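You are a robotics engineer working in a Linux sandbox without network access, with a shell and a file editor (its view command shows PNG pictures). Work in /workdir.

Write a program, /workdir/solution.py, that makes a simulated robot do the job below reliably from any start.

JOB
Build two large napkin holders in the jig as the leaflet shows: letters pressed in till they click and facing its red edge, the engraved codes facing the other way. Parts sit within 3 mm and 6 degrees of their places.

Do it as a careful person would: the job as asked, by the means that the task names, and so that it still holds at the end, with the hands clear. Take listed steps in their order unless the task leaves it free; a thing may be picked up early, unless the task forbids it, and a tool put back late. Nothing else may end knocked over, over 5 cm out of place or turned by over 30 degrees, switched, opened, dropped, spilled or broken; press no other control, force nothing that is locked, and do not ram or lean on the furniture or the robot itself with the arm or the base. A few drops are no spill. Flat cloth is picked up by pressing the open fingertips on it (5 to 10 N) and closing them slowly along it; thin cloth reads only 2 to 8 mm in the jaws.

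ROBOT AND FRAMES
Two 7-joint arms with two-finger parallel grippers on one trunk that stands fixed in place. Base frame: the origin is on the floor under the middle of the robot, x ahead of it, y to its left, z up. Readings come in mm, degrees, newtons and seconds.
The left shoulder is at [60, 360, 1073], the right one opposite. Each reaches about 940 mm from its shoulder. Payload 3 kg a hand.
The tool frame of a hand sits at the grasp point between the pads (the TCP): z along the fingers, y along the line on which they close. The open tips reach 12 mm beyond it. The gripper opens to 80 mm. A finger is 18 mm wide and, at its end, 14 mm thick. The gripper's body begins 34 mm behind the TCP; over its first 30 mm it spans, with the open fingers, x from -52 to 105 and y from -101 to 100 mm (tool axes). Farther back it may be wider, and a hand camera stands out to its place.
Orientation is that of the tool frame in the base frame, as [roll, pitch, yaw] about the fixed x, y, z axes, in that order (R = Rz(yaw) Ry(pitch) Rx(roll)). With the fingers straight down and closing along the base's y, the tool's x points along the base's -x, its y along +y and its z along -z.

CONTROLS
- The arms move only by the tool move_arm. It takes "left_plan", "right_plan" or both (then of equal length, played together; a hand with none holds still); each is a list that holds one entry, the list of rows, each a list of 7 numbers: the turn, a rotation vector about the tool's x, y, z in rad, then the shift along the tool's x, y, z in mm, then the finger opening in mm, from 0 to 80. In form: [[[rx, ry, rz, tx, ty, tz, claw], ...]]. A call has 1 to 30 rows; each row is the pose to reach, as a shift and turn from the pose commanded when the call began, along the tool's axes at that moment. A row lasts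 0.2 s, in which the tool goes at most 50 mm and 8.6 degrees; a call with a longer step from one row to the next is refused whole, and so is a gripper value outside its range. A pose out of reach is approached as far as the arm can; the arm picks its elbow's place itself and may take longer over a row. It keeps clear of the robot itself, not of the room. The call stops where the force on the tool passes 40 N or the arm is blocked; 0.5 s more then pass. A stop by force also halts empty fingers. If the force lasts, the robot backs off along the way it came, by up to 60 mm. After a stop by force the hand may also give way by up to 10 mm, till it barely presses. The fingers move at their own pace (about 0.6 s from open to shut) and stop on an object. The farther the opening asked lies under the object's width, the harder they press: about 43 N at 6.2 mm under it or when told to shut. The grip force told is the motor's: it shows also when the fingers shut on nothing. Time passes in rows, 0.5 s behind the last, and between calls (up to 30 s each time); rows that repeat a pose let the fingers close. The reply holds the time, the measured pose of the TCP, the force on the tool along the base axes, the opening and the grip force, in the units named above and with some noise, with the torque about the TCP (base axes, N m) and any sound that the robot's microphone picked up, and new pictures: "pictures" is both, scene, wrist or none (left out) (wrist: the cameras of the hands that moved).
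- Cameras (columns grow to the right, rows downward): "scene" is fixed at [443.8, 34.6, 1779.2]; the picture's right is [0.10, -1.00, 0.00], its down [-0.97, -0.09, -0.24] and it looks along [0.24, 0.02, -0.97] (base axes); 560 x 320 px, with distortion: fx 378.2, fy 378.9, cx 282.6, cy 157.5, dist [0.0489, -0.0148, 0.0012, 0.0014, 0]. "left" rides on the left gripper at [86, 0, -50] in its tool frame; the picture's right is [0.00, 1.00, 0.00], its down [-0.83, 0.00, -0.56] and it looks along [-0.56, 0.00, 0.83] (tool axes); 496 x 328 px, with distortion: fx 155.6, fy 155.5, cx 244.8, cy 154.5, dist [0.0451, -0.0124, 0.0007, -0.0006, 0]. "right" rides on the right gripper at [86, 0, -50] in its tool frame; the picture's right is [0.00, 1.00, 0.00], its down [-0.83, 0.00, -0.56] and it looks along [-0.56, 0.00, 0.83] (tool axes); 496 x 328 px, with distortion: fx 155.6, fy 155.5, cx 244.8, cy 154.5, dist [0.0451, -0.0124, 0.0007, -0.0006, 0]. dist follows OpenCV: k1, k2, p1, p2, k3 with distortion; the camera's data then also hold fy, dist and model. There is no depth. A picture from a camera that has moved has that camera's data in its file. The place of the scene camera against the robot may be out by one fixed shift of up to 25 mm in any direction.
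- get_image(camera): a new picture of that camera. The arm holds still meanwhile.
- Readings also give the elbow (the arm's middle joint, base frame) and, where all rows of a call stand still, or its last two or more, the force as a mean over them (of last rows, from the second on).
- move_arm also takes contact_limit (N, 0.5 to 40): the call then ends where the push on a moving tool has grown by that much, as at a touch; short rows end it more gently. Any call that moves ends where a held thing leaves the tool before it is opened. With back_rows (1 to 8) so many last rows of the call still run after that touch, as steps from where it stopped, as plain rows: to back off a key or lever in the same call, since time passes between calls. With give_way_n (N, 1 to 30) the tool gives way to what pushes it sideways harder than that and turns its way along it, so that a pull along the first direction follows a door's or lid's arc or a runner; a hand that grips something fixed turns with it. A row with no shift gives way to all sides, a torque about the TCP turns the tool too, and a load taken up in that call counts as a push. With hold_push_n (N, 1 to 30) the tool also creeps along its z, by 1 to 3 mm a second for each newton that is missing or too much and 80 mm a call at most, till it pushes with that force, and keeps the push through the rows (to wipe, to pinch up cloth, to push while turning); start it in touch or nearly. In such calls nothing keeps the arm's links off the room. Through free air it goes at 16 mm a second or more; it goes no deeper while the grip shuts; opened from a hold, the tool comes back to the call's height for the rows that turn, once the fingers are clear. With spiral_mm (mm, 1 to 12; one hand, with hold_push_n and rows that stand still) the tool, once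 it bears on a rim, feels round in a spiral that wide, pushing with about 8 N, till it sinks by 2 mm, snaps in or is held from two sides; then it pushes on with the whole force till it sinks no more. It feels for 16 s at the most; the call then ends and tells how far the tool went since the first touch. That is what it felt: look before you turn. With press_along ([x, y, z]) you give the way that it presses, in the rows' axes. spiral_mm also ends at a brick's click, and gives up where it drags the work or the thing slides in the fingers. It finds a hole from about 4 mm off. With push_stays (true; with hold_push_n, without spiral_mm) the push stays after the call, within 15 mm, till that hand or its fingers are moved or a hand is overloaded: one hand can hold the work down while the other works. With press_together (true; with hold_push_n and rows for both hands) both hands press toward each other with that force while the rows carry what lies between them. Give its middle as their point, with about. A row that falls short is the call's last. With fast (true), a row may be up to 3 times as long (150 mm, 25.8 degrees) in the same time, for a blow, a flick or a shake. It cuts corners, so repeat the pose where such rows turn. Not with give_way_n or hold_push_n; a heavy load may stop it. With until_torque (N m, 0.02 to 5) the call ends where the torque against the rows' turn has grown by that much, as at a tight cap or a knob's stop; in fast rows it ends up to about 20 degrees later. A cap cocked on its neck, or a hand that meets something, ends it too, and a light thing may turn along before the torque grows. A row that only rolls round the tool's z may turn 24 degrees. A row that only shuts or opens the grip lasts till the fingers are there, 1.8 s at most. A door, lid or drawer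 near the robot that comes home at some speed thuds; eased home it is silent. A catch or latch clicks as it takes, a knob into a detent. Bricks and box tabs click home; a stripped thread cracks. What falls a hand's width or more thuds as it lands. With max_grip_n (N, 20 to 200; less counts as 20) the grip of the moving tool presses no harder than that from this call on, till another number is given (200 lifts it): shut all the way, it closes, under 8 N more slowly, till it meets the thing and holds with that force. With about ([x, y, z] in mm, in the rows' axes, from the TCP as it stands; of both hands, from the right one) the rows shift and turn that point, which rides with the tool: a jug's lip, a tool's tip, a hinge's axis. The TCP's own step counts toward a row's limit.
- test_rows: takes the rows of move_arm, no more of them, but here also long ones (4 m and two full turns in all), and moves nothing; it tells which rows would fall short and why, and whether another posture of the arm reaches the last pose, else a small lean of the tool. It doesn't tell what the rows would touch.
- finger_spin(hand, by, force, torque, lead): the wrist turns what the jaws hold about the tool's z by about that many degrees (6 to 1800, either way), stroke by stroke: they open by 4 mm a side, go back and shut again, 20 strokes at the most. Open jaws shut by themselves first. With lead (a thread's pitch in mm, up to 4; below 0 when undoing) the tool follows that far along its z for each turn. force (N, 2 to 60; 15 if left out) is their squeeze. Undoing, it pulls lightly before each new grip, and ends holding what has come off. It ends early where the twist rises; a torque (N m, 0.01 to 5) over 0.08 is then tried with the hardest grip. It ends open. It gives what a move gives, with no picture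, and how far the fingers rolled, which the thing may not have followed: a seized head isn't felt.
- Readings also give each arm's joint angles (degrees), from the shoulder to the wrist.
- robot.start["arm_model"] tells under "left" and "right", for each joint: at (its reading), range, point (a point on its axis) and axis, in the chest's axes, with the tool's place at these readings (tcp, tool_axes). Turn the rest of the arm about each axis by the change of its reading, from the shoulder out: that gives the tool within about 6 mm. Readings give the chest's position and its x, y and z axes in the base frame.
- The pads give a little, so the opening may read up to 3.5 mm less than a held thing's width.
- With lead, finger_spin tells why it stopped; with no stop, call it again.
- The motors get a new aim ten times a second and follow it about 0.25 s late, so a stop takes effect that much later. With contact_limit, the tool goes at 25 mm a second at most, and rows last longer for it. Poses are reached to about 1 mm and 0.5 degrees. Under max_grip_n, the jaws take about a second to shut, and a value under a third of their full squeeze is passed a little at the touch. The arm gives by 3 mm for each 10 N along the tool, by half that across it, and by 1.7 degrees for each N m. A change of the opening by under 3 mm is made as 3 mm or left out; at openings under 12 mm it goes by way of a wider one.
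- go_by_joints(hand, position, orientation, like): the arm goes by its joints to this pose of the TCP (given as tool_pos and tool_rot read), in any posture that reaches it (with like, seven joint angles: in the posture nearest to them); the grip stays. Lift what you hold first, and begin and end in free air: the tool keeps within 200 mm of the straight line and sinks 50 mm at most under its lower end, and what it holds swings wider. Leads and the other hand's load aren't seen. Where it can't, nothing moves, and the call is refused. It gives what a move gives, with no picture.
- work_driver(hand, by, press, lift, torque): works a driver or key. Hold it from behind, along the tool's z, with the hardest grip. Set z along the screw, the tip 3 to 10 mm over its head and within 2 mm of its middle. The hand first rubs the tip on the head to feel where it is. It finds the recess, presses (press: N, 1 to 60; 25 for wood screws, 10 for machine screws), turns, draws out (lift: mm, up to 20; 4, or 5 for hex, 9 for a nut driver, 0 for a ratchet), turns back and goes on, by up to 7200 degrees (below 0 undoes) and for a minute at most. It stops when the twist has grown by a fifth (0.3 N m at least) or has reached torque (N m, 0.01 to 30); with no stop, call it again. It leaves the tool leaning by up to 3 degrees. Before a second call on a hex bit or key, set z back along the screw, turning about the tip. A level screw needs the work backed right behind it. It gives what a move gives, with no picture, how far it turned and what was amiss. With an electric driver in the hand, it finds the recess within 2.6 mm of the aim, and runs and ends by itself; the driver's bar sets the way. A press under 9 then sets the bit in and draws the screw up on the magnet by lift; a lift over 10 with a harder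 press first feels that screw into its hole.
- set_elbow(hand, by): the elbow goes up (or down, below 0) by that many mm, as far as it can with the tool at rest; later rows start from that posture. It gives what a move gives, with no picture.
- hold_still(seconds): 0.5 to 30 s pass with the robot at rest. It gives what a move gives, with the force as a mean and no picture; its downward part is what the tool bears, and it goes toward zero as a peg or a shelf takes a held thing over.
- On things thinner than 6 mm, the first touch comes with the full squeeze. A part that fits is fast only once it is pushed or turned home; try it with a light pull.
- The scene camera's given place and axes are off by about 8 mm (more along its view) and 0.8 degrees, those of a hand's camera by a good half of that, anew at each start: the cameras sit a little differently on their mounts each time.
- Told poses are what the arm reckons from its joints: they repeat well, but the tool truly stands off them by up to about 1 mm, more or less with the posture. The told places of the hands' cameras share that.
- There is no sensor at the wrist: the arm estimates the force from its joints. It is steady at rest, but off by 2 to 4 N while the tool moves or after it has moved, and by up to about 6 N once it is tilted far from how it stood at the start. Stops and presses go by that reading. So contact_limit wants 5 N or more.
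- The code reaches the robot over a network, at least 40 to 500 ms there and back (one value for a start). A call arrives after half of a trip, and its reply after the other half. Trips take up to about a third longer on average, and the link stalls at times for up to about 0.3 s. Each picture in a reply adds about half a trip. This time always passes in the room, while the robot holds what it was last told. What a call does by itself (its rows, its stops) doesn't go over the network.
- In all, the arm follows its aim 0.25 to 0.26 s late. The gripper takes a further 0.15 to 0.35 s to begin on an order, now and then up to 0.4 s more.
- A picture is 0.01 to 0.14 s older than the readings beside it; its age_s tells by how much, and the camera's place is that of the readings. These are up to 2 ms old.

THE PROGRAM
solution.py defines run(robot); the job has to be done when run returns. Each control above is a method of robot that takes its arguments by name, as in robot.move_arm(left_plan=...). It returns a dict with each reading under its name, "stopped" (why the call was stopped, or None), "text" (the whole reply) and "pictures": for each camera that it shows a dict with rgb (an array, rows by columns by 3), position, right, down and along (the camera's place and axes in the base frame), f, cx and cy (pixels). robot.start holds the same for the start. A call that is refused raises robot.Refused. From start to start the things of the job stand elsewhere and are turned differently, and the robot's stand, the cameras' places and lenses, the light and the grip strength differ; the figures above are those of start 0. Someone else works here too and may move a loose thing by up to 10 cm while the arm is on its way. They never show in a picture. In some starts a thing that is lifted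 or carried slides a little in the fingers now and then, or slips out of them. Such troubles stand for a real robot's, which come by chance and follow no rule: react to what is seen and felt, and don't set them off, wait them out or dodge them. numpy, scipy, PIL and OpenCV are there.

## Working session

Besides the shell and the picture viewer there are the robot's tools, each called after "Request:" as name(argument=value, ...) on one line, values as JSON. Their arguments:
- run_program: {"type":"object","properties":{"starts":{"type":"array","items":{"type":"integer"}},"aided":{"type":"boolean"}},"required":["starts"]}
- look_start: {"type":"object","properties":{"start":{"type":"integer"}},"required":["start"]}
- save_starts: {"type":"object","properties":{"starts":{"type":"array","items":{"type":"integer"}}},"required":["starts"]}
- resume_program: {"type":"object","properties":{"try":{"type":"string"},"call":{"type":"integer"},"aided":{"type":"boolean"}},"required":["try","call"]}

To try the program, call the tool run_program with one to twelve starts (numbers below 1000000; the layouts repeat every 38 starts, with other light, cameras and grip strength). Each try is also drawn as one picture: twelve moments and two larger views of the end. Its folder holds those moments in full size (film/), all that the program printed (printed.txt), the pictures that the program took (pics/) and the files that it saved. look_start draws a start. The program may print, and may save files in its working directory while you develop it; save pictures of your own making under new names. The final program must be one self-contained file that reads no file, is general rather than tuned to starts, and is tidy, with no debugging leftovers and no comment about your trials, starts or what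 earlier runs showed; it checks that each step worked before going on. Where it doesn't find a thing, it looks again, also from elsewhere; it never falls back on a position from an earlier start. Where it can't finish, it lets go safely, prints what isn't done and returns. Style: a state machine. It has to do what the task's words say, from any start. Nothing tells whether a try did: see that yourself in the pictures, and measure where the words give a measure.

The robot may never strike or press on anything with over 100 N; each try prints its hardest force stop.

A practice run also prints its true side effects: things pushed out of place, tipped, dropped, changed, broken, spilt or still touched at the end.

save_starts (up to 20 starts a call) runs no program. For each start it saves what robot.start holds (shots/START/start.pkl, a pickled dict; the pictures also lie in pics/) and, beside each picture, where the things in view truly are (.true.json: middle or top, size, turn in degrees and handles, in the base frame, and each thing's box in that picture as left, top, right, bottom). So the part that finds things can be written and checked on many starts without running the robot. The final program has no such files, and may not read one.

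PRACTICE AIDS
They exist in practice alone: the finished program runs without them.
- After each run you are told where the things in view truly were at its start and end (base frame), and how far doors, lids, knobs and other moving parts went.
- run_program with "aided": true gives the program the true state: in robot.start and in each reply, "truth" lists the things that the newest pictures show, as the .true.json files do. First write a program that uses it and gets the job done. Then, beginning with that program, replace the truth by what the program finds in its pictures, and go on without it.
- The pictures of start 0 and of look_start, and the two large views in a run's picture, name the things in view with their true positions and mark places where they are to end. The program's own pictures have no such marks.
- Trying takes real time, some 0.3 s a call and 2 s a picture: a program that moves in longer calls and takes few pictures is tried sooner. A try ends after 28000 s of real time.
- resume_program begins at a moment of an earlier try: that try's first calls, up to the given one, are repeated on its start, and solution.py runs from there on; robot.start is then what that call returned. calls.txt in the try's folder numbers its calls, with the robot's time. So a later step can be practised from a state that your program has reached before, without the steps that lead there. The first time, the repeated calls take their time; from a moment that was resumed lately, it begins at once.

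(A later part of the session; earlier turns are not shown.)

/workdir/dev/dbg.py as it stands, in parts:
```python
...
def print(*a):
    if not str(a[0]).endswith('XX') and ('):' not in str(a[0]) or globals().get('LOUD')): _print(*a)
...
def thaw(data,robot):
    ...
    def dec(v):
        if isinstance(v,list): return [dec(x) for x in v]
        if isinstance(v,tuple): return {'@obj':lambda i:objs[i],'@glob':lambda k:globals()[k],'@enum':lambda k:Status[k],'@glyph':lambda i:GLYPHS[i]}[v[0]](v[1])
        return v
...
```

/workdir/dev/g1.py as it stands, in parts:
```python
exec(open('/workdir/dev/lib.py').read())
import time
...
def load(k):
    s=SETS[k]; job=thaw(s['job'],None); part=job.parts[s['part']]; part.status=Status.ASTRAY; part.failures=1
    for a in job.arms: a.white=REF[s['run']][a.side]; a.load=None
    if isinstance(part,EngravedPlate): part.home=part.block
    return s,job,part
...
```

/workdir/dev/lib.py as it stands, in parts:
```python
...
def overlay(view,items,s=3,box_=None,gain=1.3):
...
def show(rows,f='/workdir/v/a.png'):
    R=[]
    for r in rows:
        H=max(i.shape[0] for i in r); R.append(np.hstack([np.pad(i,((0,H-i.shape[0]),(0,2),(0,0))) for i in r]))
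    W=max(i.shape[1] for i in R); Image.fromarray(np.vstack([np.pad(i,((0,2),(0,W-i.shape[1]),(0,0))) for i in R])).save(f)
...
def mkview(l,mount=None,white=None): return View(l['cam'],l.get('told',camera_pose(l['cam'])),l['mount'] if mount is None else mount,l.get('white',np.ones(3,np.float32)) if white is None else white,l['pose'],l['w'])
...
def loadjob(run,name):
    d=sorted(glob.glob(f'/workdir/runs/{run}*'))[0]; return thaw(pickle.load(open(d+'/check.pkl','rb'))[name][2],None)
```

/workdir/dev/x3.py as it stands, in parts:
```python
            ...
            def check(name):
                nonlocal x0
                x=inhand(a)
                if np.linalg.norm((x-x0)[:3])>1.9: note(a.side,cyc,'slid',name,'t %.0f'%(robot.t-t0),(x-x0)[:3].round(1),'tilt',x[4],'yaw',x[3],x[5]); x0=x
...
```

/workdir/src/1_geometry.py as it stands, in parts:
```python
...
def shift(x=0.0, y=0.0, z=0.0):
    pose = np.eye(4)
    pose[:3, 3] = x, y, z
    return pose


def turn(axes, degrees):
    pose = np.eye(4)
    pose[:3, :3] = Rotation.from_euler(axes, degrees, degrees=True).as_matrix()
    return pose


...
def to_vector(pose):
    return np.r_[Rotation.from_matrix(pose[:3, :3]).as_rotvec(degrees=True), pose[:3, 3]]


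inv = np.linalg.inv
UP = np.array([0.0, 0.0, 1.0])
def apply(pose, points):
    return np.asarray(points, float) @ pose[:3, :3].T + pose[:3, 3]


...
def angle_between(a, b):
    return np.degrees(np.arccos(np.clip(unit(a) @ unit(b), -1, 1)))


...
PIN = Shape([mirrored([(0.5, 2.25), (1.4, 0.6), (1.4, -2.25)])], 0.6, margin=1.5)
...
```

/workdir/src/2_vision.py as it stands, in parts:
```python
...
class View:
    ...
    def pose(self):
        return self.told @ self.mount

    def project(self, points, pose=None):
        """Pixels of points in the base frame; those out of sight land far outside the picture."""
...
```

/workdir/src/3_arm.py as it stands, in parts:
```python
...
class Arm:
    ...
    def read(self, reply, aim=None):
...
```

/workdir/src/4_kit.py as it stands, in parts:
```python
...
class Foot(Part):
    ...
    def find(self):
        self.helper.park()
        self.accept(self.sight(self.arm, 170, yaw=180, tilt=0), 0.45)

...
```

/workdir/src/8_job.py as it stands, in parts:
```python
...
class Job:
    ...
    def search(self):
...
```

```bash
cd /workdir; cat > dev/g2.py <<'E'
import sys,glob,re,numpy as np
rows=[]
for r in sys.argv[2:]:
  for d in sorted(glob.glob(f'/workdir/runs/{r}*')):
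    cur=None
    for l in open(d+'/notes.txt'):
        t=l.split('] ',1)[-1].strip(); nums=[float(x) for x in re.findall(r'-?\d+\.?\d*',t.split(' ',1)[-1] if not t.startswith('find') else t[t.find('['):])]
        if t.startswith('== '):
            if t.startswith('== FIND'): cur=dict(run=d[-11:],name=t.split()[1][5:],hang=[],hand=None,res='') if sys.argv[1] in t.split()[1] else None; rows+=[cur]*bool(cur)
        elif cur is None: continue
        elif t.startswith('find'): cur['find']=nums
        elif t.startswith('touch'): cur['touch']=nums[0]
        elif t.startswith('grip'): cur['grip']=nums
        elif t.startswith('in hand') and cur['hand'] is None: cur['hand']=nums
        elif t.startswith('hang'): cur['hang'].append(nums[1:])
        elif t.startswith('push'): cur['res']+='c' if 'click' in t else '-'
for c in sorted([c for c in rows if c['hang']],key=lambda c:c['hand'][3]):
    print(c['run'],c['name'][:7].ljust(7),'u%.1f w%.1f'%(c['hand'][1],c['hand'][3]),'touch %.1f gv%.1f gw%.1f'%(c['touch'],*c['grip'][4:6]),' '.join('%.0fN %.1f/%.1f'%tuple(h) for h in c['hang'][:3]),c['res'])
E
python3 dev/g2.py _5 070 074 077
```

```text
/070_start3 left_5  u0.0 w-1.2 touch 0.3 gv0.1 gw-0.1 6N 7.5/8.2 2N 5.8/6.2 ---
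/074_start1 left_5  u0.0 w-0.8 touch 0.4 gv-0.1 gw-0.2 6N 7.5/8.9 4N 7.4/8.7 7N 8.3/9.0 c
077_start10 left_5  u0.2 w-0.8 touch 0.4 gv-0.1 gw0.5 6N 7.9/8.8 2N 5.9/6.8 ---
/070_start8 left_5  u0.0 w-0.6 touch -0.2 gv0.2 gw-0.1 5N 8.0/9.0 3N 7.6/8.6 4N 5.7/6.8 ---
/074_start1 right_5 u-0.0 w-0.6 touch 0.1 gv-0.2 gw-0.1 3N 6.6/6.9 c
/074_start3 left_5  u0.2 w-0.6 touch 0.3 gv0.2 gw0.2 1N 6.2/7.2 c
070_start11 right_5 u-0.0 w-0.4 touch 0.6 gv-0.1 gw-0.1 2N 6.3/6.6 c
070_start26 right_5 u0.2 w-0.4 touch 0.2 gv0.2 gw0.1 0N 6.2/7.1 ---
/074_start8 left_5  u0.0 w-0.4 touch 0.2 gv0.1 gw-0.2 3N 8.0/9.3 7N 6.2/7.8 6N 6.2/7.4 ---
/074_start8 right_5 u0.2 w-0.4 touch 0.2 gv0.1 gw-0.1 2N 6.5/7.1 c
/077_start1 left_5  u-0.0 w-0.4 touch 0.3 gv-0.3 gw0.0 2N 6.3/7.0 c
077_start10 left_5+ u0.2 w-0.4 touch 0.2 gv-0.1 gw-0.1 2N 6.7/6.9 c
070_start12 right_5 u0.2 w-0.2 touch -0.3 gv0.1 gw0.1 1N 6.3/6.9 c
070_start26 left_5  u0.2 w-0.2 touch 0.6 gv0.3 gw-0.1 -1N 6.5/7.4 1N 5.8/6.6 c
/070_start4 right_5 u0.0 w-0.2 touch 0.4 gv-0.1 gw-0.0 2N 5.9/7.0 c
/070_start8 right_5 u0.0 w-0.2 touch -0.1 gv0.2 gw0.0 1N 6.6/7.2 c
074_start10 left_5  u0.2 w-0.2 touch -0.0 gv0.2 gw-0.2 1N 6.1/7.2 c
074_start12 left_5  u-0.4 w-0.2 touch 0.2 gv0.0 gw0.1 1N 6.0/7.0 c
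074_start12 right_5 u0.2 w-0.2 touch -0.2 gv-0.2 gw0.1 4N 7.5/8.2 5N 5.4/6.0 c
074_start19 left_5  u0.2 w-0.2 touch 0.1 gv-0.1 gw0.2 1N 6.2/6.8 c
074_start26 right_5 u0.2 w-0.2 touch 0.1 gv-0.1 gw-0.2 1N 6.7/6.9 c
/074_start9 right_5 u0.0 w-0.2 touch -0.1 gv-0.0 gw0.0 -0N 6.2/6.8 c
/077_start1 right_5 u0.0 w-0.2 touch 0.1 gv-0.0 gw-0.1 2N 6.2/6.8 c
077_start10 right_5 u0.2 w-0.2 touch 0.1 gv-0.1 gw0.1 4N 6.7/7.0 c
/070_start1 right_5 u0.2 w0.0 touch 0.2 gv-0.0 gw-0.2 2N 6.3/6.9 c
070_start10 left_5  u0.4 w0.0 touch 0.1 gv0.3 gw-0.0 2N 6.2/7.2 c
070_start10 right_5 u0.2 w0.0 touch 0.3 gv0.1 gw-0.0 6N 8.2/9.2 3N 7.6/8.9 7N 6.8/8.1 ---
070_start11 left_5  u0.2 w-0.0 touch 0.8 gv0.1 gw0.1 -0N 6.6/7.0 c
070_start13 right_5 u-0.2 w-0.0 touch -0.3 gv-0.1 gw0.2 3N 6.6/7.7 6N 5.6/6.5 c
074_start11 right_5 u0.2 w-0.0 touch 0.5 gv0.2 gw0.0 3N 6.5/6.9 c
074_start13 right_5 u0.0 w-0.0 touch 0.2 gv-0.2 gw0.1 2N 6.4/6.9 c
074_start26 left_5  u0.0 w-0.0 touch 0.3 gv-0.1 gw0.1 3N 6.1/7.1 c
/074_start5 left_5  u0.2 w-0.0 touch 0.0 gv-0.3 gw-0.1 0N 6.2/6.9 c
/074_start5 right_5 u0.2 w-0.0 touch 0.1 gv0.1 gw0.0 5N 8.1/8.3 1N 6.5/6.3 c
070_start17 left_5  u0.2 w0.2 touch -0.1 gv-0.3 gw-0.2 1N 6.0/6.9 c
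070_start17 right_5 u0.0 w0.2 touch -0.3 gv0.1 gw-0.1 1N 6.3/6.8 c
/070_start3 right_5 u-0.0 w0.2 touch 0.0 gv0.3 gw0.0 7N 6.7/7.1 c
/074_start9 left_5  u-0.0 w0.2 touch -0.5 gv-0.3 gw0.1 3N 7.0/7.1 c
074_start11 left_5  u0.2 w0.4 touch -0.2 gv-0.0 gw0.1 5N 8.3/8.8 -1N 6.2/7.0 c
/074_start4 left_5  u0.0 w0.4 touch -0.2 gv0.2 gw0.1 1N 6.5/7.0 c
070_start13 left_5  u-0.0 w0.6 touch 0.0 gv0.2 gw-0.4 -0N 6.4/7.4 2N 6.0/7.0 c
/074_start4 right_5 u0.0 w0.6 touch -0.1 gv-0.0 gw0.1 1N 6.4/7.4 5N 5.9/6.8 c
074_start13 left_5  u0.0 w1.0 touch -0.6 gv0.1 gw-0.0 0N 7.5/8.4 4N 5.6/6.8 c
```

```bash
cd /workdir; cat > dev/g3.py <<'E'
import sys,glob,re,numpy as np,pickle
key,tn=sys.argv[1].split(':')
rows=[]
for r in sys.argv[2:]:
  for d in sorted(glob.glob(f'/workdir/runs/{r}*')):
    cur=None; L=pickle.load(open(d+'/log.pkl','rb'))
    def T(i):
        l=L[i]; c=[t for t in l['truth'] or [] if tn in t['name']]; p=l['pose'][:3,3]
        c=[t for t in c if np.linalg.norm(p-t['centre'])<45]
        if not c: return '?'
        t=min(c,key=lambda t:np.linalg.norm(p+l['pose'][:3,2]*15-t['centre'])); return 't%.0f y%.0f z%.0f'%(t['tilt'],t['yaw'],t['centre'][2])
    for l in open(d+'/notes.txt'):
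        m=re.match(r'\[(\d+),(-?\d+)\] (.*)',l)
        if not m: continue
        t=m[3]; i=int(m[2]); nums=[float(x) for x in re.findall(r'-?\d+\.?\d*',t.split(' ',1)[-1] if not t.startswith('find') else t[t.find('['):])]
        if t.startswith('== '):
            if t.startswith('== FIND'): cur=dict(run=d[-11:],name=t.split()[1][5:],hang=[],hand=None,res='') if key in t.split()[1] else None; rows+=[cur]*bool(cur)
        elif cur is None: continue
        elif t.startswith('touch'): cur['touch']=nums[0]
        elif t.startswith('in hand') and cur['hand'] is None: cur['hand']=nums; cur['T']=T(i)
        elif t.startswith('hang'): cur['hang'].append('%.0fN %.1f '%(nums[1],nums[3])+T(i))
        elif t.startswith('push'): cur['res']+='c' if 'click' in t else '-'
for c in sorted([c for c in rows if c['hang']],key=lambda c:c['hand'][3]):
    if len(c['hang'])>1 or c['res']!='c' or abs(c['hand'][3])>.5 or len(c['run'])%1==0 and hash(c['run'])%4==0: print(c['run'],c['name'][:1],'w%.1f'%c['hand'][3],c['T'],'|',' | '.join(c['hang'][:6]),c['res'])
E
python3 dev/g3.py _5:five 070 074 077; python3 - <<'E'
import pickle
L=pickle.load(open('/workdir/runs/077_start10/log.pkl','rb')); print([t for t in L[80]['truth'] if 'five' in t['name']])
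E
```

```text
/070_start3 l w-1.2 t80 y-87 z786 | 6N 8.2 t79 y-87 z787 | 2N 6.2 t79 y-87 z787 ---
/074_start1 l w-0.8 t88 y-87 z787 | 6N 8.9 t88 y-85 z787 | 4N 8.7 t87 y-85 z786 | 7N 9.0 t87 y-84 z788 | 6N 8.4 t86 y-82 z787 | 6N 7.9 t87 y-83 z785 | 3N 7.2 t89 y-85 z785 c
077_start10 l w-0.8 t88 y-87 z786 | 6N 8.8 t87 y-85 z786 | 2N 6.8 t86 y-85 z786 ---
/070_start8 l w-0.6 t87 y-87 z786 | 5N 9.0 t87 y-86 z787 | 3N 8.6 t86 y-85 z786 | 4N 6.8 t86 y-84 z786 ---
/074_start1 r w-0.6 t88 y-86 z785 | 3N 6.9 t90 y-86 z785 c
/074_start3 l w-0.6 t88 y-87 z785 | 1N 7.2 t89 y-87 z785 c
070_start11 r w-0.4 t88 y-87 z784 | 2N 6.6 t86 y-87 z785 c
070_start26 r w-0.4 t84 y-86 z785 | 0N 7.1 t84 y-87 z785 ---
/074_start8 l w-0.4 t88 y-87 z786 | 3N 9.3 t87 y-86 z787 | 7N 7.8 t84 y-82 z787 | 6N 7.4 t84 y-82 z787 ---
070_start26 l w-0.2 t88 y-87 z786 | -1N 7.4 t89 y-87 z785 | 1N 6.6 t89 y-87 z785 c
074_start10 l w-0.2 t89 y-87 z785 | 1N 7.2 t89 y-87 z785 c
074_start12 r w-0.2 t89 y-87 z784 | 4N 8.2 t89 y-87 z785 | 5N 6.0 t87 y-86 z785 c
074_start26 r w-0.2 t88 y-86 z784 | 1N 6.9 t89 y-86 z785 c
/074_start9 r w-0.2 t88 y-87 z785 | -0N 6.8 t88 y-87 z785 c
070_start10 r w0.0 t73 y-86 z785 | 6N 9.2 t74 y-84 z785 | 3N 8.9 t74 y-83 z785 | 7N 8.1 t75 y-80 z785 | 4N 7.9 t76 y-82 z786 | 4N 7.8 t77 y-82 z786 | 6N 7.6 t78 y-83 z786 ---
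070_start11 l w-0.0 t88 y-87 z785 | -0N 7.0 t89 y-87 z785 c
070_start13 r w-0.0 t85 y-86 z786 | 3N 7.7 t87 y-86 z786 | 6N 6.5 t87 y-85 z786 c
074_start26 l w-0.0 t88 y-87 z784 | 3N 7.1 t88 y-87 z785 c
/074_start5 r w-0.0 t90 y-87 z784 | 5N 8.3 t89 y-86 z784 | 1N 6.3 t87 y-86 z785 c
070_start17 l w0.2 t88 y-88 z785 | 1N 6.9 t87 y-88 z785 c
070_start17 r w0.2 t88 y-86 z785 | 1N 6.8 t88 y-86 z785 c
/074_start9 l w0.2 t88 y-87 z785 | 3N 7.1 t89 y-87 z785 c
074_start11 l w0.4 t88 y-88 z784 | 5N 8.8 t89 y-87 z784 | -1N 7.0 t87 y-87 z785 c
070_start13 l w0.6 t88 y-87 z785 | -0N 7.4 t89 y-87 z785 | 2N 7.0 t88 y-87 z785 c
/074_start4 r w0.6 t88 y-87 z785 | 1N 7.4 t90 y-87 z785 | 5N 6.8 t89 y-87 z785 c
074_start13 l w1.0 t89 y-87 z784 | 0N 8.4 t90 y-86 z784 | 4N 6.8 t88 y-86 z785 c
[{'name': 'large digit five', 'centre': [777.0, 51.0, 786.0], 'size': [20.0, 27.0, 10.0], 'yaw': -85.0, 'tilt': 86, 'foot_top_z': [772.0, 800.0]}, {'name': 'large digit five', 'centre': [608.0, -202.0, 755.0], 'size': [20.0, 27.0, 10.0], 'yaw': -90.0, 'tilt': 0, 'foot_top_z': [750.0, 760.0]}]
```

```bash
cd /workdir; cat > dev/g4.py <<'E'
exec(open('/workdir/dev/lib.py').read())
import re
rows=[]
for r in sys.argv[1:]:
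  for d in sorted(glob.glob(f'/workdir/runs/{r}*')):
    cur=None; L=pickle.load(open(d+'/log.pkl','rb')); C=pickle.load(open(d+'/check.pkl','rb'))
    for l in open(d+'/notes.txt'):
        m=re.match(r'\[(\d+),(-?\d+)\] (.*)',l)
        if not m: continue
        t=m[3]; i=int(m[2]); nums=[float(x) for x in re.findall(r'-?\d+\.?\d*',t.split(' ',1)[-1] if not t.startswith('find') else t[t.find('['):])]
        if t.startswith('== '):
            if t.startswith('== FIND'): cur=dict(run=d[-11:],name=t.split()[1][5:],hang=[],hand=None,res='',plate=None) if re.search('_(5|.*_8|K|N)',t.split()[1]) else None; rows+=[cur]*bool(cur)
            if t.startswith('== INSTALL') and cur: job=thaw(C[t.split()[1]][2],None); cur['part']=job.part
        elif cur is None: continue
        elif t.startswith('touch'): cur['touch']=nums[0]
        elif t.startswith('in hand') and cur['hand'] is None:
            cur['hand']=nums; p=cur['part']; pose=L[i]['pose']@p.arm.held; c=apply(pose,(0,0,-5))
            T=[x for x in L[i]['truth'] if np.linalg.norm(c-x['centre'])<8]
            cur['e']=np.array(T[0]['centre'])-c if T else None; cur['tilt']=T[0]['tilt'] if T else 0
        elif t.startswith('plate') and cur['hand'] and cur['plate'] is None: cur['plate']=nums; cur['pz']=cur['part'].kit.pocket[2,3]-748
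        elif t.startswith('hang'): cur['hang'].append(nums[1:])
        elif t.startswith('push'): cur['res']+='c' if 'click' in t else '-'
rows=[c for c in rows if c.get('e') is not None and c['plate'] and c['tilt']>85]
for c in rows: c.pop('part')
pickle.dump(rows,open('/workdir/dev/rows.pkl','wb'))
E
python3 dev/g4.py 070 074 077; cat > dev/g5.py <<'E'
import pickle,numpy as np
np.set_printoptions(precision=2,suppress=True,linewidth=170)
R=pickle.load(open('/workdir/dev/rows.pkl','rb'))
for key in ('first','_5','last','_K','_N'):
  for side in ('left','right'):
    r=[c for c in R if key in c['name'] and side in c['name']]
    e=np.array([c['e'][2] for c in r]); p=np.array([c['plate'][4] for c in r]); pz=np.array([c['pz'] for c in r]); w=np.array([c['hand'][3 if key[1] not in 'KN' else 2] for c in r]); t=np.array([c['touch'] for c in r])
    f=lambda x:'%.2f±%.2f'%(x.mean(),x.std())
    print(key,side,len(r),'e',f(e),'plate',f(p),'pz',f(pz),'tot',f(e+p+pz),'e+pz',f(e+pz),'w',f(w),'t',f(t))
r=[c for c in R if c['name'].rstrip('+')[-1] in '58']
X=np.array([[1,c['plate'][4],c['pz'],c['hand'][3],c['touch'],c['name'][0]=='l'] for c in r]); y=np.array([c['e'][2]+c['plate'][4]+c['pz'] for c in r])
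for cols in ([0],[0,1],[0,3],[0,1,2],[0,1,3],[0,1,2,3],[0,1,2,3,4],[0,1,2,3,4,5]):
    b=np.linalg.lstsq(X[:,cols],y,rcond=None)[0]; print(cols,b,(y-X[:,cols]@b).std().round(2))
for c in sorted([c for c in r if c['hang']],key=lambda c:c['e'][2]+c['plate'][4]+c['pz']): print('%.1f%s%s'%(c['e'][2]+c['plate'][4]+c['pz'],'S' if c['hang'][0][0]>4 and c['hang'][0][2]>7.6 else '','' if c['res']=='c' else 'F'),end=' ')
E
python3 dev/g5.py
```

```text
Traceback (most recent call last):
  File "/workdir/dev/g4.py", line 13, in <module>
    if t.startswith('== INSTALL') and cur: job=thaw(C[t.split()[1]][2],None); cur['part']=job.part
                                               ~~~~^^^^^^^^^^^^^^^^^^^^^^^^^
  File "<string>", line 2208, in thaw
  File "<string>", line 2205, in dec
  File "<string>", line 2205, in <lambda>
KeyError: 'INSTALL'
Traceback (most recent call last):
  File "/workdir/dev/g5.py", line 3, in <module>
    R=pickle.load(open('/workdir/dev/rows.pkl','rb'))
                  ~~~~^^^^^^^^^^^^^^^^^^^^^^^^^^^^^^
FileNotFoundError: [Errno 2] No such file or directory: '/workdir/dev/rows.pkl'
```

```bash
cd /workdir; sed -i "s/'@enum':lambda k:Status\[k\]/'@enum':lambda k:Status.__members__.get(k) or State[k]/" dev/dbg.py; python3 dev/g4.py 070 074 077 && python3 dev/g5.py
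```

```text
first left 22 e -0.12±0.55 plate 0.90±0.33 pz 0.16±0.51 tot 0.94±0.37 e+pz 0.04±0.51 w 0.05±0.32 t -0.04±0.35
first right 20 e -0.31±0.52 plate 0.85±0.33 pz 0.34±0.41 tot 0.89±0.35 e+pz 0.04±0.40 w -0.13±0.26 t 0.02±0.25
_5 left 21 e 0.26±1.16 plate 0.79±0.29 pz 0.17±0.52 tot 1.22±0.82 e+pz 0.43±0.82 w -0.10±0.45 t 0.11±0.32
_5 right 17 e -0.22±0.48 plate 0.72±0.35 pz 0.40±0.38 tot 0.90±0.35 e+pz 0.18±0.46 w -0.12±0.27 t 0.08±0.25
last left 22 e -0.08±0.67 plate 0.86±0.38 pz 0.16±0.51 tot 0.94±0.42 e+pz 0.07±0.49 w -0.12±0.22 t -0.04±0.26
last right 17 e -0.18±0.46 plate 0.81±0.24 pz 0.39±0.39 tot 1.02±0.43 e+pz 0.21±0.46 w -0.15±0.25 t 0.06±0.18
_K left 22 e -0.04±0.44 plate 0.89±0.44 pz 0.16±0.51 tot 1.01±0.57 e+pz 0.12±0.50 w -0.15±0.46 t 0.03±0.53
_K right 17 e -0.37±0.39 plate 0.85±0.31 pz 0.34±0.44 tot 0.82±0.38 e+pz -0.03±0.29 w -0.28±0.34 t 0.08±0.27
_N left 19 e -0.38±1.65 plate 0.97±0.47 pz 0.20±0.53 tot 0.80±1.79 e+pz -0.17±1.66 w -0.94±1.49 t -0.30±0.29
_N right 15 e -0.27±0.68 plate 0.92±0.35 pz 0.39±0.40 tot 1.04±0.85 e+pz 0.12±0.77 w -0.34±0.48 t -0.26±0.25
[0] [0.99] 0.5
[0, 1] [0.82 0.2 ] 0.5
[0, 3] [ 0.94 -0.46] 0.48
[0, 1, 2] [ 0.91  0.14 -0.14] 0.5
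[0, 1, 3] [ 0.77  0.21 -0.47] 0.48
[0, 1, 2, 3] [ 0.77  0.21  0.   -0.47] 0.48
[0, 1, 2, 3, 4] [ 0.77  0.22 -0.01 -0.26  0.57] 0.45
[0, 1, 2, 3, 4, 5] [ 0.67  0.23  0.04 -0.32  0.58  0.14] 0.45
0.2 0.2 0.2S 0.2 0.3 0.3 0.4 0.4 0.4 0.4 0.4 0.5 0.5 0.5 0.5 0.5 0.5 0.6 0.6 0.6 0.6 0.6 0.7 0.7 0.7 0.7 0.8 0.8 0.8 0.8S 0.8 0.9 0.9 0.9 0.9 1.0 1.0 1.0 1.0 1.0 1.0 1.0 1.1 1.1 1.1 1.1 1.1 1.2F 1.2 1.2 1.2 1.2 1.2 1.2F 1.3 1.3 1.3 1.3 1.4 1.4 1.4 1.4 1.4 1.5 1.5 1.5 1.5 1.5 1.6 1.6 1.6 1.7 1.8 1.9SF 2.7SF 2.8F 3.1S 
```

```bash
cd /workdir; cat > dev/g6.py <<'E'
exec(open('/workdir/dev/lib.py').read())
import re
def held_views(run,key):
    d=sorted(glob.glob(f'/workdir/runs/{run}'))[0]; L=pickle.load(open(d+'/log.pkl','rb')); C=pickle.load(open(d+'/check.pkl','rb')); part=None; out=[]
    for l in open(d+'/notes.txt'):
        m=re.match(r'\[(\d+),(-?\d+)\] (.*)',l)
        if not m: continue
        t=m[3]; i=int(m[2])
        if t.startswith('== '): part=thaw(C[t.split()[1]][2],None).part if t.startswith('== INSTALL') and re.search(key,t.split()[1]) else None
        elif part and t.startswith('in hand'): out.append((part,L[i-1],L[i])); part=None
    return out
if __name__=='__main__':
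  rows=[[],[],[],[]]
  for run,key in (('070_start3','left_5'),('070_start10','right_5'),('070_start26','right_5'),('074_start1','left_5'),('074_start8','left_5'),('074_start9','left_5'),('074_start4','right_5'),('074_start9','left_last'),('074_start4','right_last')):
    p,a,b=held_views(run,key)[0]
    for k,l in enumerate((a,b)):
        v=mkview(l); c=v.project(apply(l['pose']@p.arm.held,(0,5,-3))).astype(int); s=4; sl=np.s_[(c[1]-20)*s:(c[1]+25)*s,(c[0]-22)*s:(c[0]+22)*s]
        rows[2*k].append(overlay(v,[],s,gain=1.8)[sl])
        rows[2*k+1].append(overlay(v,[(p.shape,l['pose']@p.arm.held)],s,gain=1.8)[sl])
  show([rows[0],rows[2],rows[3]])
E
python3 dev/g6.py
```

```text
Traceback (most recent call last):
  File "/workdir/dev/g6.py", line 15, in <module>
    p,a,b=held_views(run,key)[0]
          ~~~~~~~~~~~~~~~~~~~^^^
IndexError: list index out of range
```

View /workdir/v/a.png

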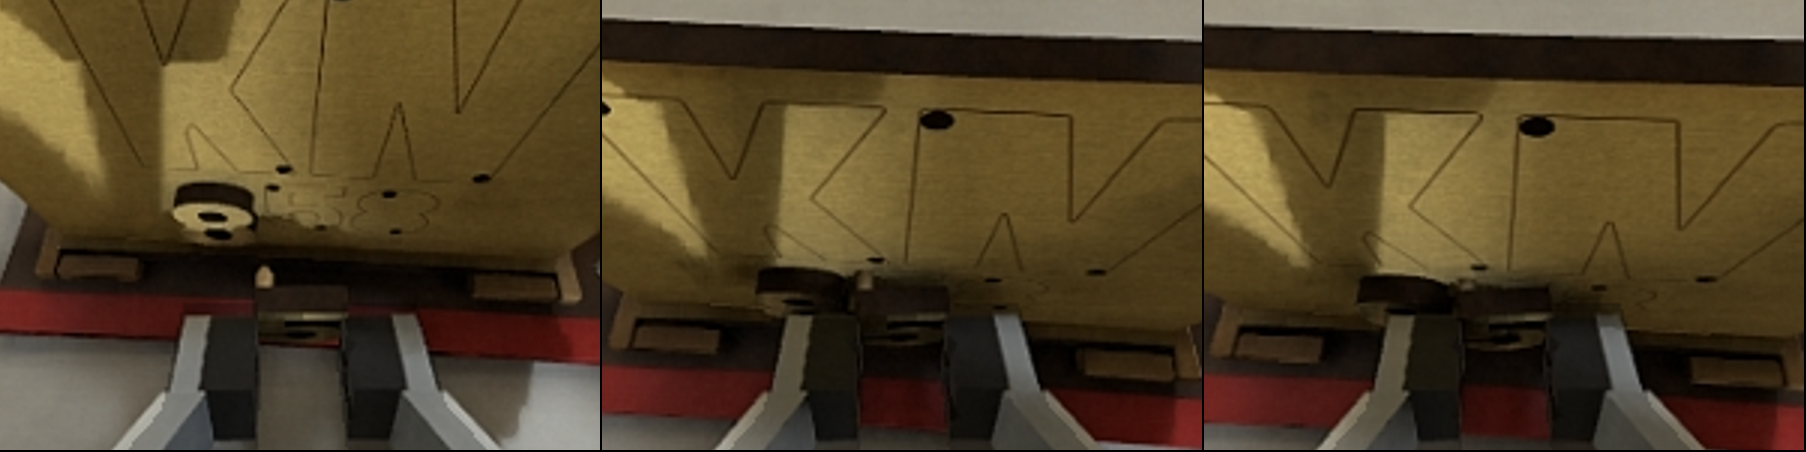

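```bash
cd /workdir; sed -i "s/    p,a,b=held_views(run,key)\[0\]/    H=held_views(run,key)\n    if not H: print('no',run); continue\n    p,a,b=H[0]/" dev/g6.py; python3 dev/g6.py
```

```text
no 074_start4
```

View /workdir/v/a.png

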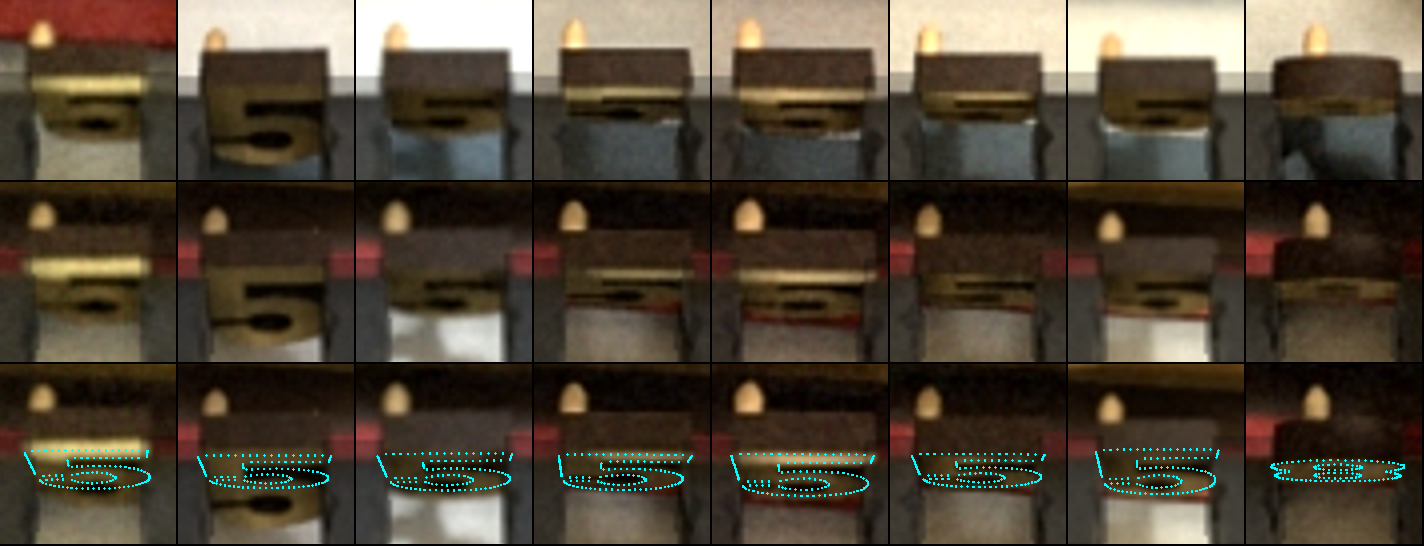

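```bash
cd /workdir; cat > dev/g7.py <<'E'
exec(open('/workdir/dev/g6.py').read().split("if __name__")[0])
from multiprocessing import Pool
cv2.setNumThreads(1)
def one(run):
    out=[]
    for p,a,b in held_views(run,'_(5|.*_8)'):
        row=dict(run=run,name=p.name)
        for key,l in (('a',a),('b',b)):
            v=mkview(l); pose=l['pose']@p.arm.held; T=[x for x in l['truth'] if np.linalg.norm(apply(pose,(0,0,-5))-x['centre'])<9]
            if not T: break
            top=shift(0,13.85); res=[]
            P=np.arange(-6,20,1.0)
            for pitch in P:
                plane=pose@top@turn('x',-pitch)@inv(top)
                s,m=v.search(p.shape,plane,6,(0,),2.0)[0]; res.append((s,to_vector(inv(plane)@m)[4]))
            k=int(np.argmax([r[0] for r in res])); pin=pose@p.pin@turn('x',-90); q,seen=v.search(PIN,pin,5,(0,),5.0)[0]
            row[key]=(P[k],*res[k],to_vector(inv(pose)@seen@inv(pin)@pose)[5],T[0]['tilt']-angle_between(pose[:3,2],UP),angle_between(pose[:3,2],UP),T[0]['centre'][2]-apply(pose,(0,0,-5))[2])
        else: out.append(row)
    return out
runs=[d.split('/')[-1] for r in ('070','074','077') for d in sorted(glob.glob(f'/workdir/runs/{r}*'))]
R=sum(Pool(2).map(one,runs),[]); pickle.dump(R,open('/workdir/dev/rows7.pkl','wb'))
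for key in ('5','first','last'):
    r=[c for c in R if key in c['name']]
    for k in 'ab':
        A=np.array([c[k] for c in r]); print(key,k,len(r),'med',np.median(A,0),'mad',1.48*np.median(np.abs(A-np.median(A,0)),0))
    for c in r:
        if abs(c['a'][4])>2 or abs(c['a'][0])>2 or abs(c['a'][6])>1.2 or abs(c['b'][6])>1.2: print('  ',c['run'],c['name'],np.array(c['a']),np.array(c['b'])[[0,1,3,4,6]])
E
time python3 dev/g7.py
```

```text
5 a 43 med [ 2.    0.35  1.   -0.8   0.2  88.9  -0.14] mad [1.48 0.13 1.48 0.3  0.59 0.74 0.62]
5 b 43 med [ 0.    0.36 -0.   -0.2  -0.1  88.2   0.  ] mad [1.48 0.11 2.22 0.3  0.3  0.3  0.59]
   070_start1 right 5 [ 9.    0.54  0.   -0.8  -9.6  89.6  -0.2 ] [ 12.     0.36   0.   -10.1   -0.24]
   070_start10 right 5 [ 14.     0.55   1.5   -1.   -14.9   88.9    0.02] [ 15.     0.48   0.   -15.2   -0.07]
   070_start11 left 5 [-6.    0.24  3.5  -0.8   0.5  89.5   0.35] [19.    0.22 -0.   -0.1   0.17]
   070_start11 right 5 [19.    0.22  1.5  -0.6  -0.9  88.9   0.21] [ 1.    0.35 -0.4  -0.9  -0.39]
   070_start13 right 5 [ 5.    0.42  0.5  -1.   -2.4  89.4   0.46] [ 1.    0.23 -0.   -2.9   0.41]
   070_start26 right 5 [ 4.    0.48  1.   -1.2  -4.7  88.7   0.3 ] [ 8.    0.2  -0.4  -3.9   0.34]
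   070_start3 left 5 [13.    0.31  3.5  -1.2  -9.3  88.3   1.82] [12.    0.39 -1.2  -9.4   1.78]
   070_start3 right 5 [ 5.    0.21  1.5  -0.8   0.4  89.6   0.29] [ 0.    0.25  0.2  -0.3   0.39]
   070_start4 right 5 [ 4.    0.32  1.5  -1.2   2.6  88.4  -0.5 ] [-1.    0.49 -0.2   2.6   0.  ]
   070_start8 left 5 [ 1.    0.44 -1.   -0.2  -0.7  88.7   0.61] [ 2.    0.4  -0.6  -2.    2.52]
   074_start1 left 5 [ 2.    0.29  2.5  -1.2   0.5  89.5   1.97] [ 0.    0.33 -0.8  -0.1   2.21]
   074_start1 right 5 [ 3.    0.48  2.   -1.4   0.5  89.5   0.01] [ 1.    0.51 -0.6  -0.1   0.74]
   074_start11 left 5 [-6.    0.26  2.   -0.4  -0.6  89.6  -1.37] [-6.    0.22  0.4  -0.5  -1.04]
   074_start12 left 5 [ 3.    0.32  0.5  -0.6   0.2  88.8   0.91] [ 1.    0.36 -0.2  -0.4   1.03]
   074_start12 right 5 [ 9.    0.18 -6.   -0.2   0.1  87.9  -1.06] [ 2.    0.38 -0.2  -0.5   0.15]
   074_start13 left 5 [-3.    0.37 -4.    0.4   0.3  89.7  -1.24] [16.    0.22  1.    1.   -1.51]
   074_start13 right 5 [ 4.    0.36  2.   -1.2  -0.2  89.2  -0.53] [ 0.    0.33 -0.    0.1  -0.24]
   074_start3 left 5 [-6.    0.26  6.   -1.    0.2  88.8  -0.14] [-6.    0.22 -0.6  -0.2   0.24]
   074_start4 left 5 [18.    0.26 -0.5   0.4  -0.3  88.3  -1.03] [ 1.    0.39  0.4  -0.2  -0.3 ]
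   074_start4 right 5 [ 2.    0.51 -2.   -0.6   0.2  89.8  -1.36] [-1.    0.34  0.6  -0.   -1.51]
   074_start5 left 5 [-5.    0.25  1.5  -0.6   0.4  89.6  -0.85] [-2.    0.35 -0.   -0.2  -0.92]
   074_start5 right 5 [19.    0.22 -1.5  -0.    0.7  88.3   0.32] [ 2.    0.36 -0.    0.7   0.12]
   074_start8 left 5 [ 3.    0.38  1.   -0.8  -1.   89.    2.39] [ 2.    0.41 -0.4  -1.1   2.96]
   074_start9 right 5 [ 4.    0.25  3.   -0.8  -0.6  88.6  -0.18] [19.    0.22 -0.2  -0.2  -0.46]
   077_start1 right 5 [ 4.    0.42  1.5  -0.8   0.5  89.5   0.56] [ 1.    0.46 -0.2  -0.2  -0.14]
   077_start10 right 5 [ 0.    0.23  2.   -0.8   2.9  89.1   0.1 ] [-2.    0.33 -0.2   3.   -0.16]
first a 43 med [19.    0.35 -6.   -0.2  -0.1  89.6  -0.07] mad [0.   0.05 0.   0.3  0.44 0.44 0.37]
first b 43 med [ 0.    0.26 -5.   -0.   -0.1  90.2  -0.18] mad [2.96 0.08 1.48 0.3  0.3  0.3  0.57]
   070_start1 left first 8 [19.    0.38 -6.   -0.2  -1.3  89.3  -0.12] [-1.    0.23 -0.2  -0.6  -0.07]
   070_start1 right first 8 [19.    0.26 -6.   -0.4  -0.2  90.2  -0.05] [ 0.    0.46 -0.2  -0.2   0.45]
   070_start10 left first 8 [-6.    0.35  0.   -0.2   0.5  89.5  -0.02] [ 0.    0.51 -0.2   0.4  -0.02]
   070_start10 right first 8 [16.    0.35 -6.   -0.2  -0.5  89.5  -0.07] [16.    0.21 -0.   -0.1  -0.23]
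   070_start11 left first 8 [18.    0.38 -5.5   0.2  -0.1  90.1   0.32] [-2.    0.16  0.2  -0.1   0.32]
   070_start11 right first 8 [ 9.    0.34 -6.   -0.4   0.6  89.4   0.09] [ 9.    0.32 -0.4   0.5   0.4 ]
   070_start12 right first 8 [19.    0.35 -6.   -0.2   0.6  89.4  -0.04] [-6.    0.21 -0.2   0.6   0.59]
   070_start13 left first 8 [19.    0.39 -6.    0.4  -0.4  89.4  -0.24] [-3.    0.19  0.4   0.   -0.39]
   070_start13 right first 8 [19.    0.26 -6.    0.2  -0.3  90.3  -0.74] [-3.    0.26  0.2   0.2  -0.7 ]
   070_start17 left first 8 [19.    0.35 -6.    0.4  -0.1  90.1  -0.95] [-1.    0.24  0.4  -0.5  -1.65]
   070_start17 right first 8 [17.    0.37 -6.    0.2  -0.1  90.1  -0.31] [18.    0.26  0.2  -0.1  -0.31]
   070_start26 left first 8 [19.    0.34 -6.    0.   -0.4  89.4  -0.36] [-3.    0.27  0.    0.1  -0.59]
   070_start26 right first 8 [19.    0.31 -6.   -0.6  -2.5  90.5  -0.06] [15.    0.22 -0.6  -2.5  -0.46]
   070_start3 left first 8 [-5.    0.28  6.   -0.   -0.5  89.5  -1.71] [ 2.    0.35  0.2  -0.2  -1.1 ]
   070_start3 right first 8 [19.    0.35 -6.    0.    0.1  88.9   0.36] [-5.    0.22 -0.   -0.   -0.03]
   070_start4 left first 8 [19.    0.41 -6.    0.   -0.2  89.2  -0.5 ] [-5.    0.17  0.   -0.5  -0.35]
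   070_start4 right first 8 [19.    0.3  -6.   -0.6   0.6  90.4  -0.34] [-2.    0.35 -0.6   0.3  -0.86]
   070_start4 right first 8 [19.    0.27 -6.   -0.2   0.5  90.5  -0.63] [ 0.    0.35 -0.    0.5  -0.63]
   070_start8 left first 8 [19.    0.33 -6.    0.   -0.3  89.3   0.65] [-1.    0.31  0.   -0.4   0.76]
   070_start8 right first 8 [19.    0.33 -5.   -0.2  -0.1  90.1   0.41] [16.    0.26  0.   -0.4  -0.57]
   074_start1 left first 8 [19.    0.38 -6.   -0.2   0.3  89.7   0.39] [-3.    0.22 -0.2   0.3   0.49]
   074_start1 right first 8 [19.    0.26 -6.   -0.4   0.5  90.5  -0.19] [ 1.    0.48 -0.2   0.   -0.15]
   074_start10 left first 8 [-3.    0.31 -1.5  -0.2   0.6  89.4  -0.18] [ 0.    0.49 -0.2  -0.1  -0.07]
   074_start11 left first 8 [19.    0.39 -5.5   0.4   0.1  88.9  -0.06] [19.    0.15  0.4  -0.2   0.2 ]
   074_start11 right first 8 [ 9.    0.37 -6.   -0.6   0.5  89.5  -0.28] [ 8.    0.31 -0.4  -0.    0.09]
   074_start12 left first 8 [-3.    0.35 -2.    0.    0.4  89.6  -0.15] [ 1.    0.47  0.   -0.3  -0.44]
   074_start13 left first 8 [19.    0.38 -6.    0.6  -0.3  89.3  -0.05] [-1.    0.24  0.6   0.3  -0.86]
   074_start13 right first 8 [-4.    0.25 -6.   -0.   -0.3  90.3   0.31] [-2.    0.28  0.2  -0.3   0.11]
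   074_start19 left first 8 [19.    0.38 -6.   -0.2   0.3  89.7  -0.16] [-3.    0.19 -0.2   0.3  -0.56]
   074_start26 left first 8 [19.    0.3  -6.   -0.4   0.4  89.6  -0.03] [ 1.    0.38 -0.2  -0.2   0.61]
   074_start26 right first 8 [16.    0.36 -6.   -0.   -0.3  90.3  -0.01] [16.    0.22 -0.   -0.3  -0.01]
   074_start3 left first 8 [-6.    0.31  4.   -0.2   0.2  89.8   0.26] [ 1.    0.35 -0.2  -0.2   0.35]
   074_start4 left first 8 [19.    0.38 -6.    0.2  -0.1  89.1   0.34] [-4.    0.21  0.2   0.5   0.06]
   074_start4 right first 8 [19.    0.25 -6.    0.   -0.2  90.2  -1.07] [-1.    0.32  0.2  -0.1  -0.84]
   074_start5 left first 8 [19.    0.3  -6.    0.    0.2  89.8  -0.45] [ 1.    0.25 -0.    0.2  -0.75]
   074_start8 left first 8 [19.    0.33 -6.   -0.2  -0.3  89.3   1.11] [ 0.    0.26 -0.2  -0.4   0.62]
   074_start8 right first 8 [19.    0.35 -4.   -0.6  -0.3  89.3   0.25] [13.    0.27 -0.4  -0.3  -0.22]
   074_start9 left first 8 [19.    0.38 -6.    0.8  -0.1  89.1  -0.1 ] [-2.    0.2   1.   -0.5  -0.18]
   074_start9 right first 8 [10.    0.34 -6.   -0.2  -0.7  89.7  -1.45] [ 9.    0.29  0.2  -0.2  -1.68]
   077_start1 left first 8 [19.    0.38 -6.   -0.2   0.5  89.5   0.18] [-2.    0.15 -0.2  -0.3  -0.14]
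   077_start1 right first 8 [19.    0.25 -6.   -0.4  -0.1  90.1  -0.49] [ 1.    0.51 -0.4  -0.2  -0.31]
   077_start10 left first 8 [19.    0.34 -6.   -0.2  -0.4  89.4   0.09] [ 0.    0.44 -0.2   0.5  -0.  ]
   077_start10 right first 8 [16.    0.37 -6.   -0.2   0.2  89.8  -0.27] [14.    0.24 -0.2   0.2  -0.77]
last a 41 med [ 2.    0.31  1.5  -0.6  -0.1  89.2  -0.22] mad [1.48 0.1  1.48 0.3  0.15 0.59 0.56]
last b 41 med [ 0.    0.3  -1.5  -0.2  -0.1  89.   -0.12] mad [1.48 0.07 2.96 0.3  0.44 0.45 0.71]
   070_start1 left last 8 [19.    0.32 -6.   -0.6  -2.8  88.8   0.18] [-2.    0.18 -0.6  -3.3   0.64]
   070_start1 right last 8 [ 5.    0.46  3.5  -1.6  -4.   90.   -0.84] [ 3.    0.36 -0.8  -4.5  -0.31]
   070_start13 right last 8 [ 5.    0.12 -6.   -0.6   0.2  89.8  -0.05] [13.    0.22  0.2  -0.1  -0.05]
   070_start17 left last 8 [ 1.    0.47 -2.5  -0.2  -0.3  89.3  -1.35] [ 1.    0.47  0.2  -0.3  -1.45]
   070_start26 left last 8 [-6.    0.32  6.   -0.4  -0.1  90.1  -0.28] [ 0.    0.26 -0.2   0.4  -0.65]
   070_start8 left last 8 [ 1.    0.47 -2.   -0.2   0.2  88.8   0.97] [2.   0.33 0.2  0.2  1.27]
   074_start12 left last 8 [ 3.    0.36  2.   -0.4  -0.1  89.1   0.16] [ 1.    0.39 -0.2  -0.1   0.36]
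   074_start13 left last 8 [ 4.    0.26  5.5  -0.2  -0.3  90.3  -0.56] [ 3.    0.4   0.2  -0.5  -1.13]
   074_start13 right last 8 [ 3.    0.22  1.5  -0.8  -0.1  89.1   0.01] [-1.    0.25  0.    0.3   0.13]
   074_start3 left last 8 [ 3.    0.21  3.5  -1.   -0.2  89.2   0.01] [ 1.    0.19 -0.4  -0.4   0.55]
   074_start5 left last 8 [ 3.    0.25  1.5  -0.4   0.3  89.7  -1.  ] [ 0.    0.3  -0.   -0.3  -0.69]
   074_start5 right last 8 [ 3.    0.28  2.   -0.8  -0.4  89.4  -2.51] [ 0.    0.31 -0.2   0.1  -1.67]
   074_start9 right last 8 [-6.    0.16 -1.   -0.4   0.1  88.9  -0.45] [ 9.    0.25  0.   -0.   -0.67]
real	0m34.627s
user	1m3.496s
sys	0m0.918s
```

```bash
cd /workdir; cat > dev/g8.py <<'E'
exec(open('/workdir/dev/lib.py').read())
import re
def hang_views(run,key):
    d=sorted(glob.glob(f'/workdir/runs/{run}'))[0]; L=pickle.load(open(d+'/log.pkl','rb')); C=pickle.load(open(d+'/check.pkl','rb')); part=None; out=[]
    for l in open(d+'/notes.txt'):
        m=re.match(r'\[(\d+),(-?\d+)\] (.*)',l)
        if not m: continue
        t=m[3]; i=int(m[2])
        if t.startswith('== '):
            part=thaw(C[t.split()[1]][2],None).part if t.startswith('== INSTALL') and re.search(key,t.split()[1]) else None
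            if part: out.append(dict(part=part,hang=[],res='',run=run))
        elif part and t.startswith('hang'): a=t.split(); out[-1]['hang'].append((L[i],float(a[3]),float(a[7])))
        elif part and t.startswith('in hand'): out[-1]['before']=L[i]
        elif part and t.startswith('push'): out[-1]['res']+='c' if 'click' in t else '-'
    return [o for o in out if o['hang']]
if __name__=='__main__':
  rows=[[],[],[],[]]
  for n,(run,key) in enumerate((('070_start3','left_5'),('070_start8','left_5'),('070_start26','right_5'),('074_start8','left_5'),('077_start10','left_5'),('074_start1','left_5'),('070_start10','right_5'),
     ('074_start9','left_5'),('074_start4','right_5'),('074_start5','right_5'),('074_start11','left_5'),('074_start12','right_5'),('074_start3','left_5'),('074_start13','left_5'))):
    H=hang_views(run,key)[0]; p=H['part']
    for k,(l,f,dep) in enumerate((H['hang'][0],H['hang'][-1])):
        v=mkview(l); c=v.project(apply(l['pose']@p.arm.held,(-5,12,-5))).astype(int); s=5; sl=np.s_[(c[1]-14)*s:(c[1]+20)*s,(c[0]-18)*s:(c[0]+22)*s]
        im=np.ascontiguousarray(overlay(v,[],s,gain=2.2)[sl]); cv2.putText(im,'%.0fN %.1f %s'%(f,dep,H['res']),(3,14),0,.5,(0,255,255)); rows[2*(n>6)+k].append(im)
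  show(rows)
E
python3 dev/g8.py
```

```text
(no output)
```

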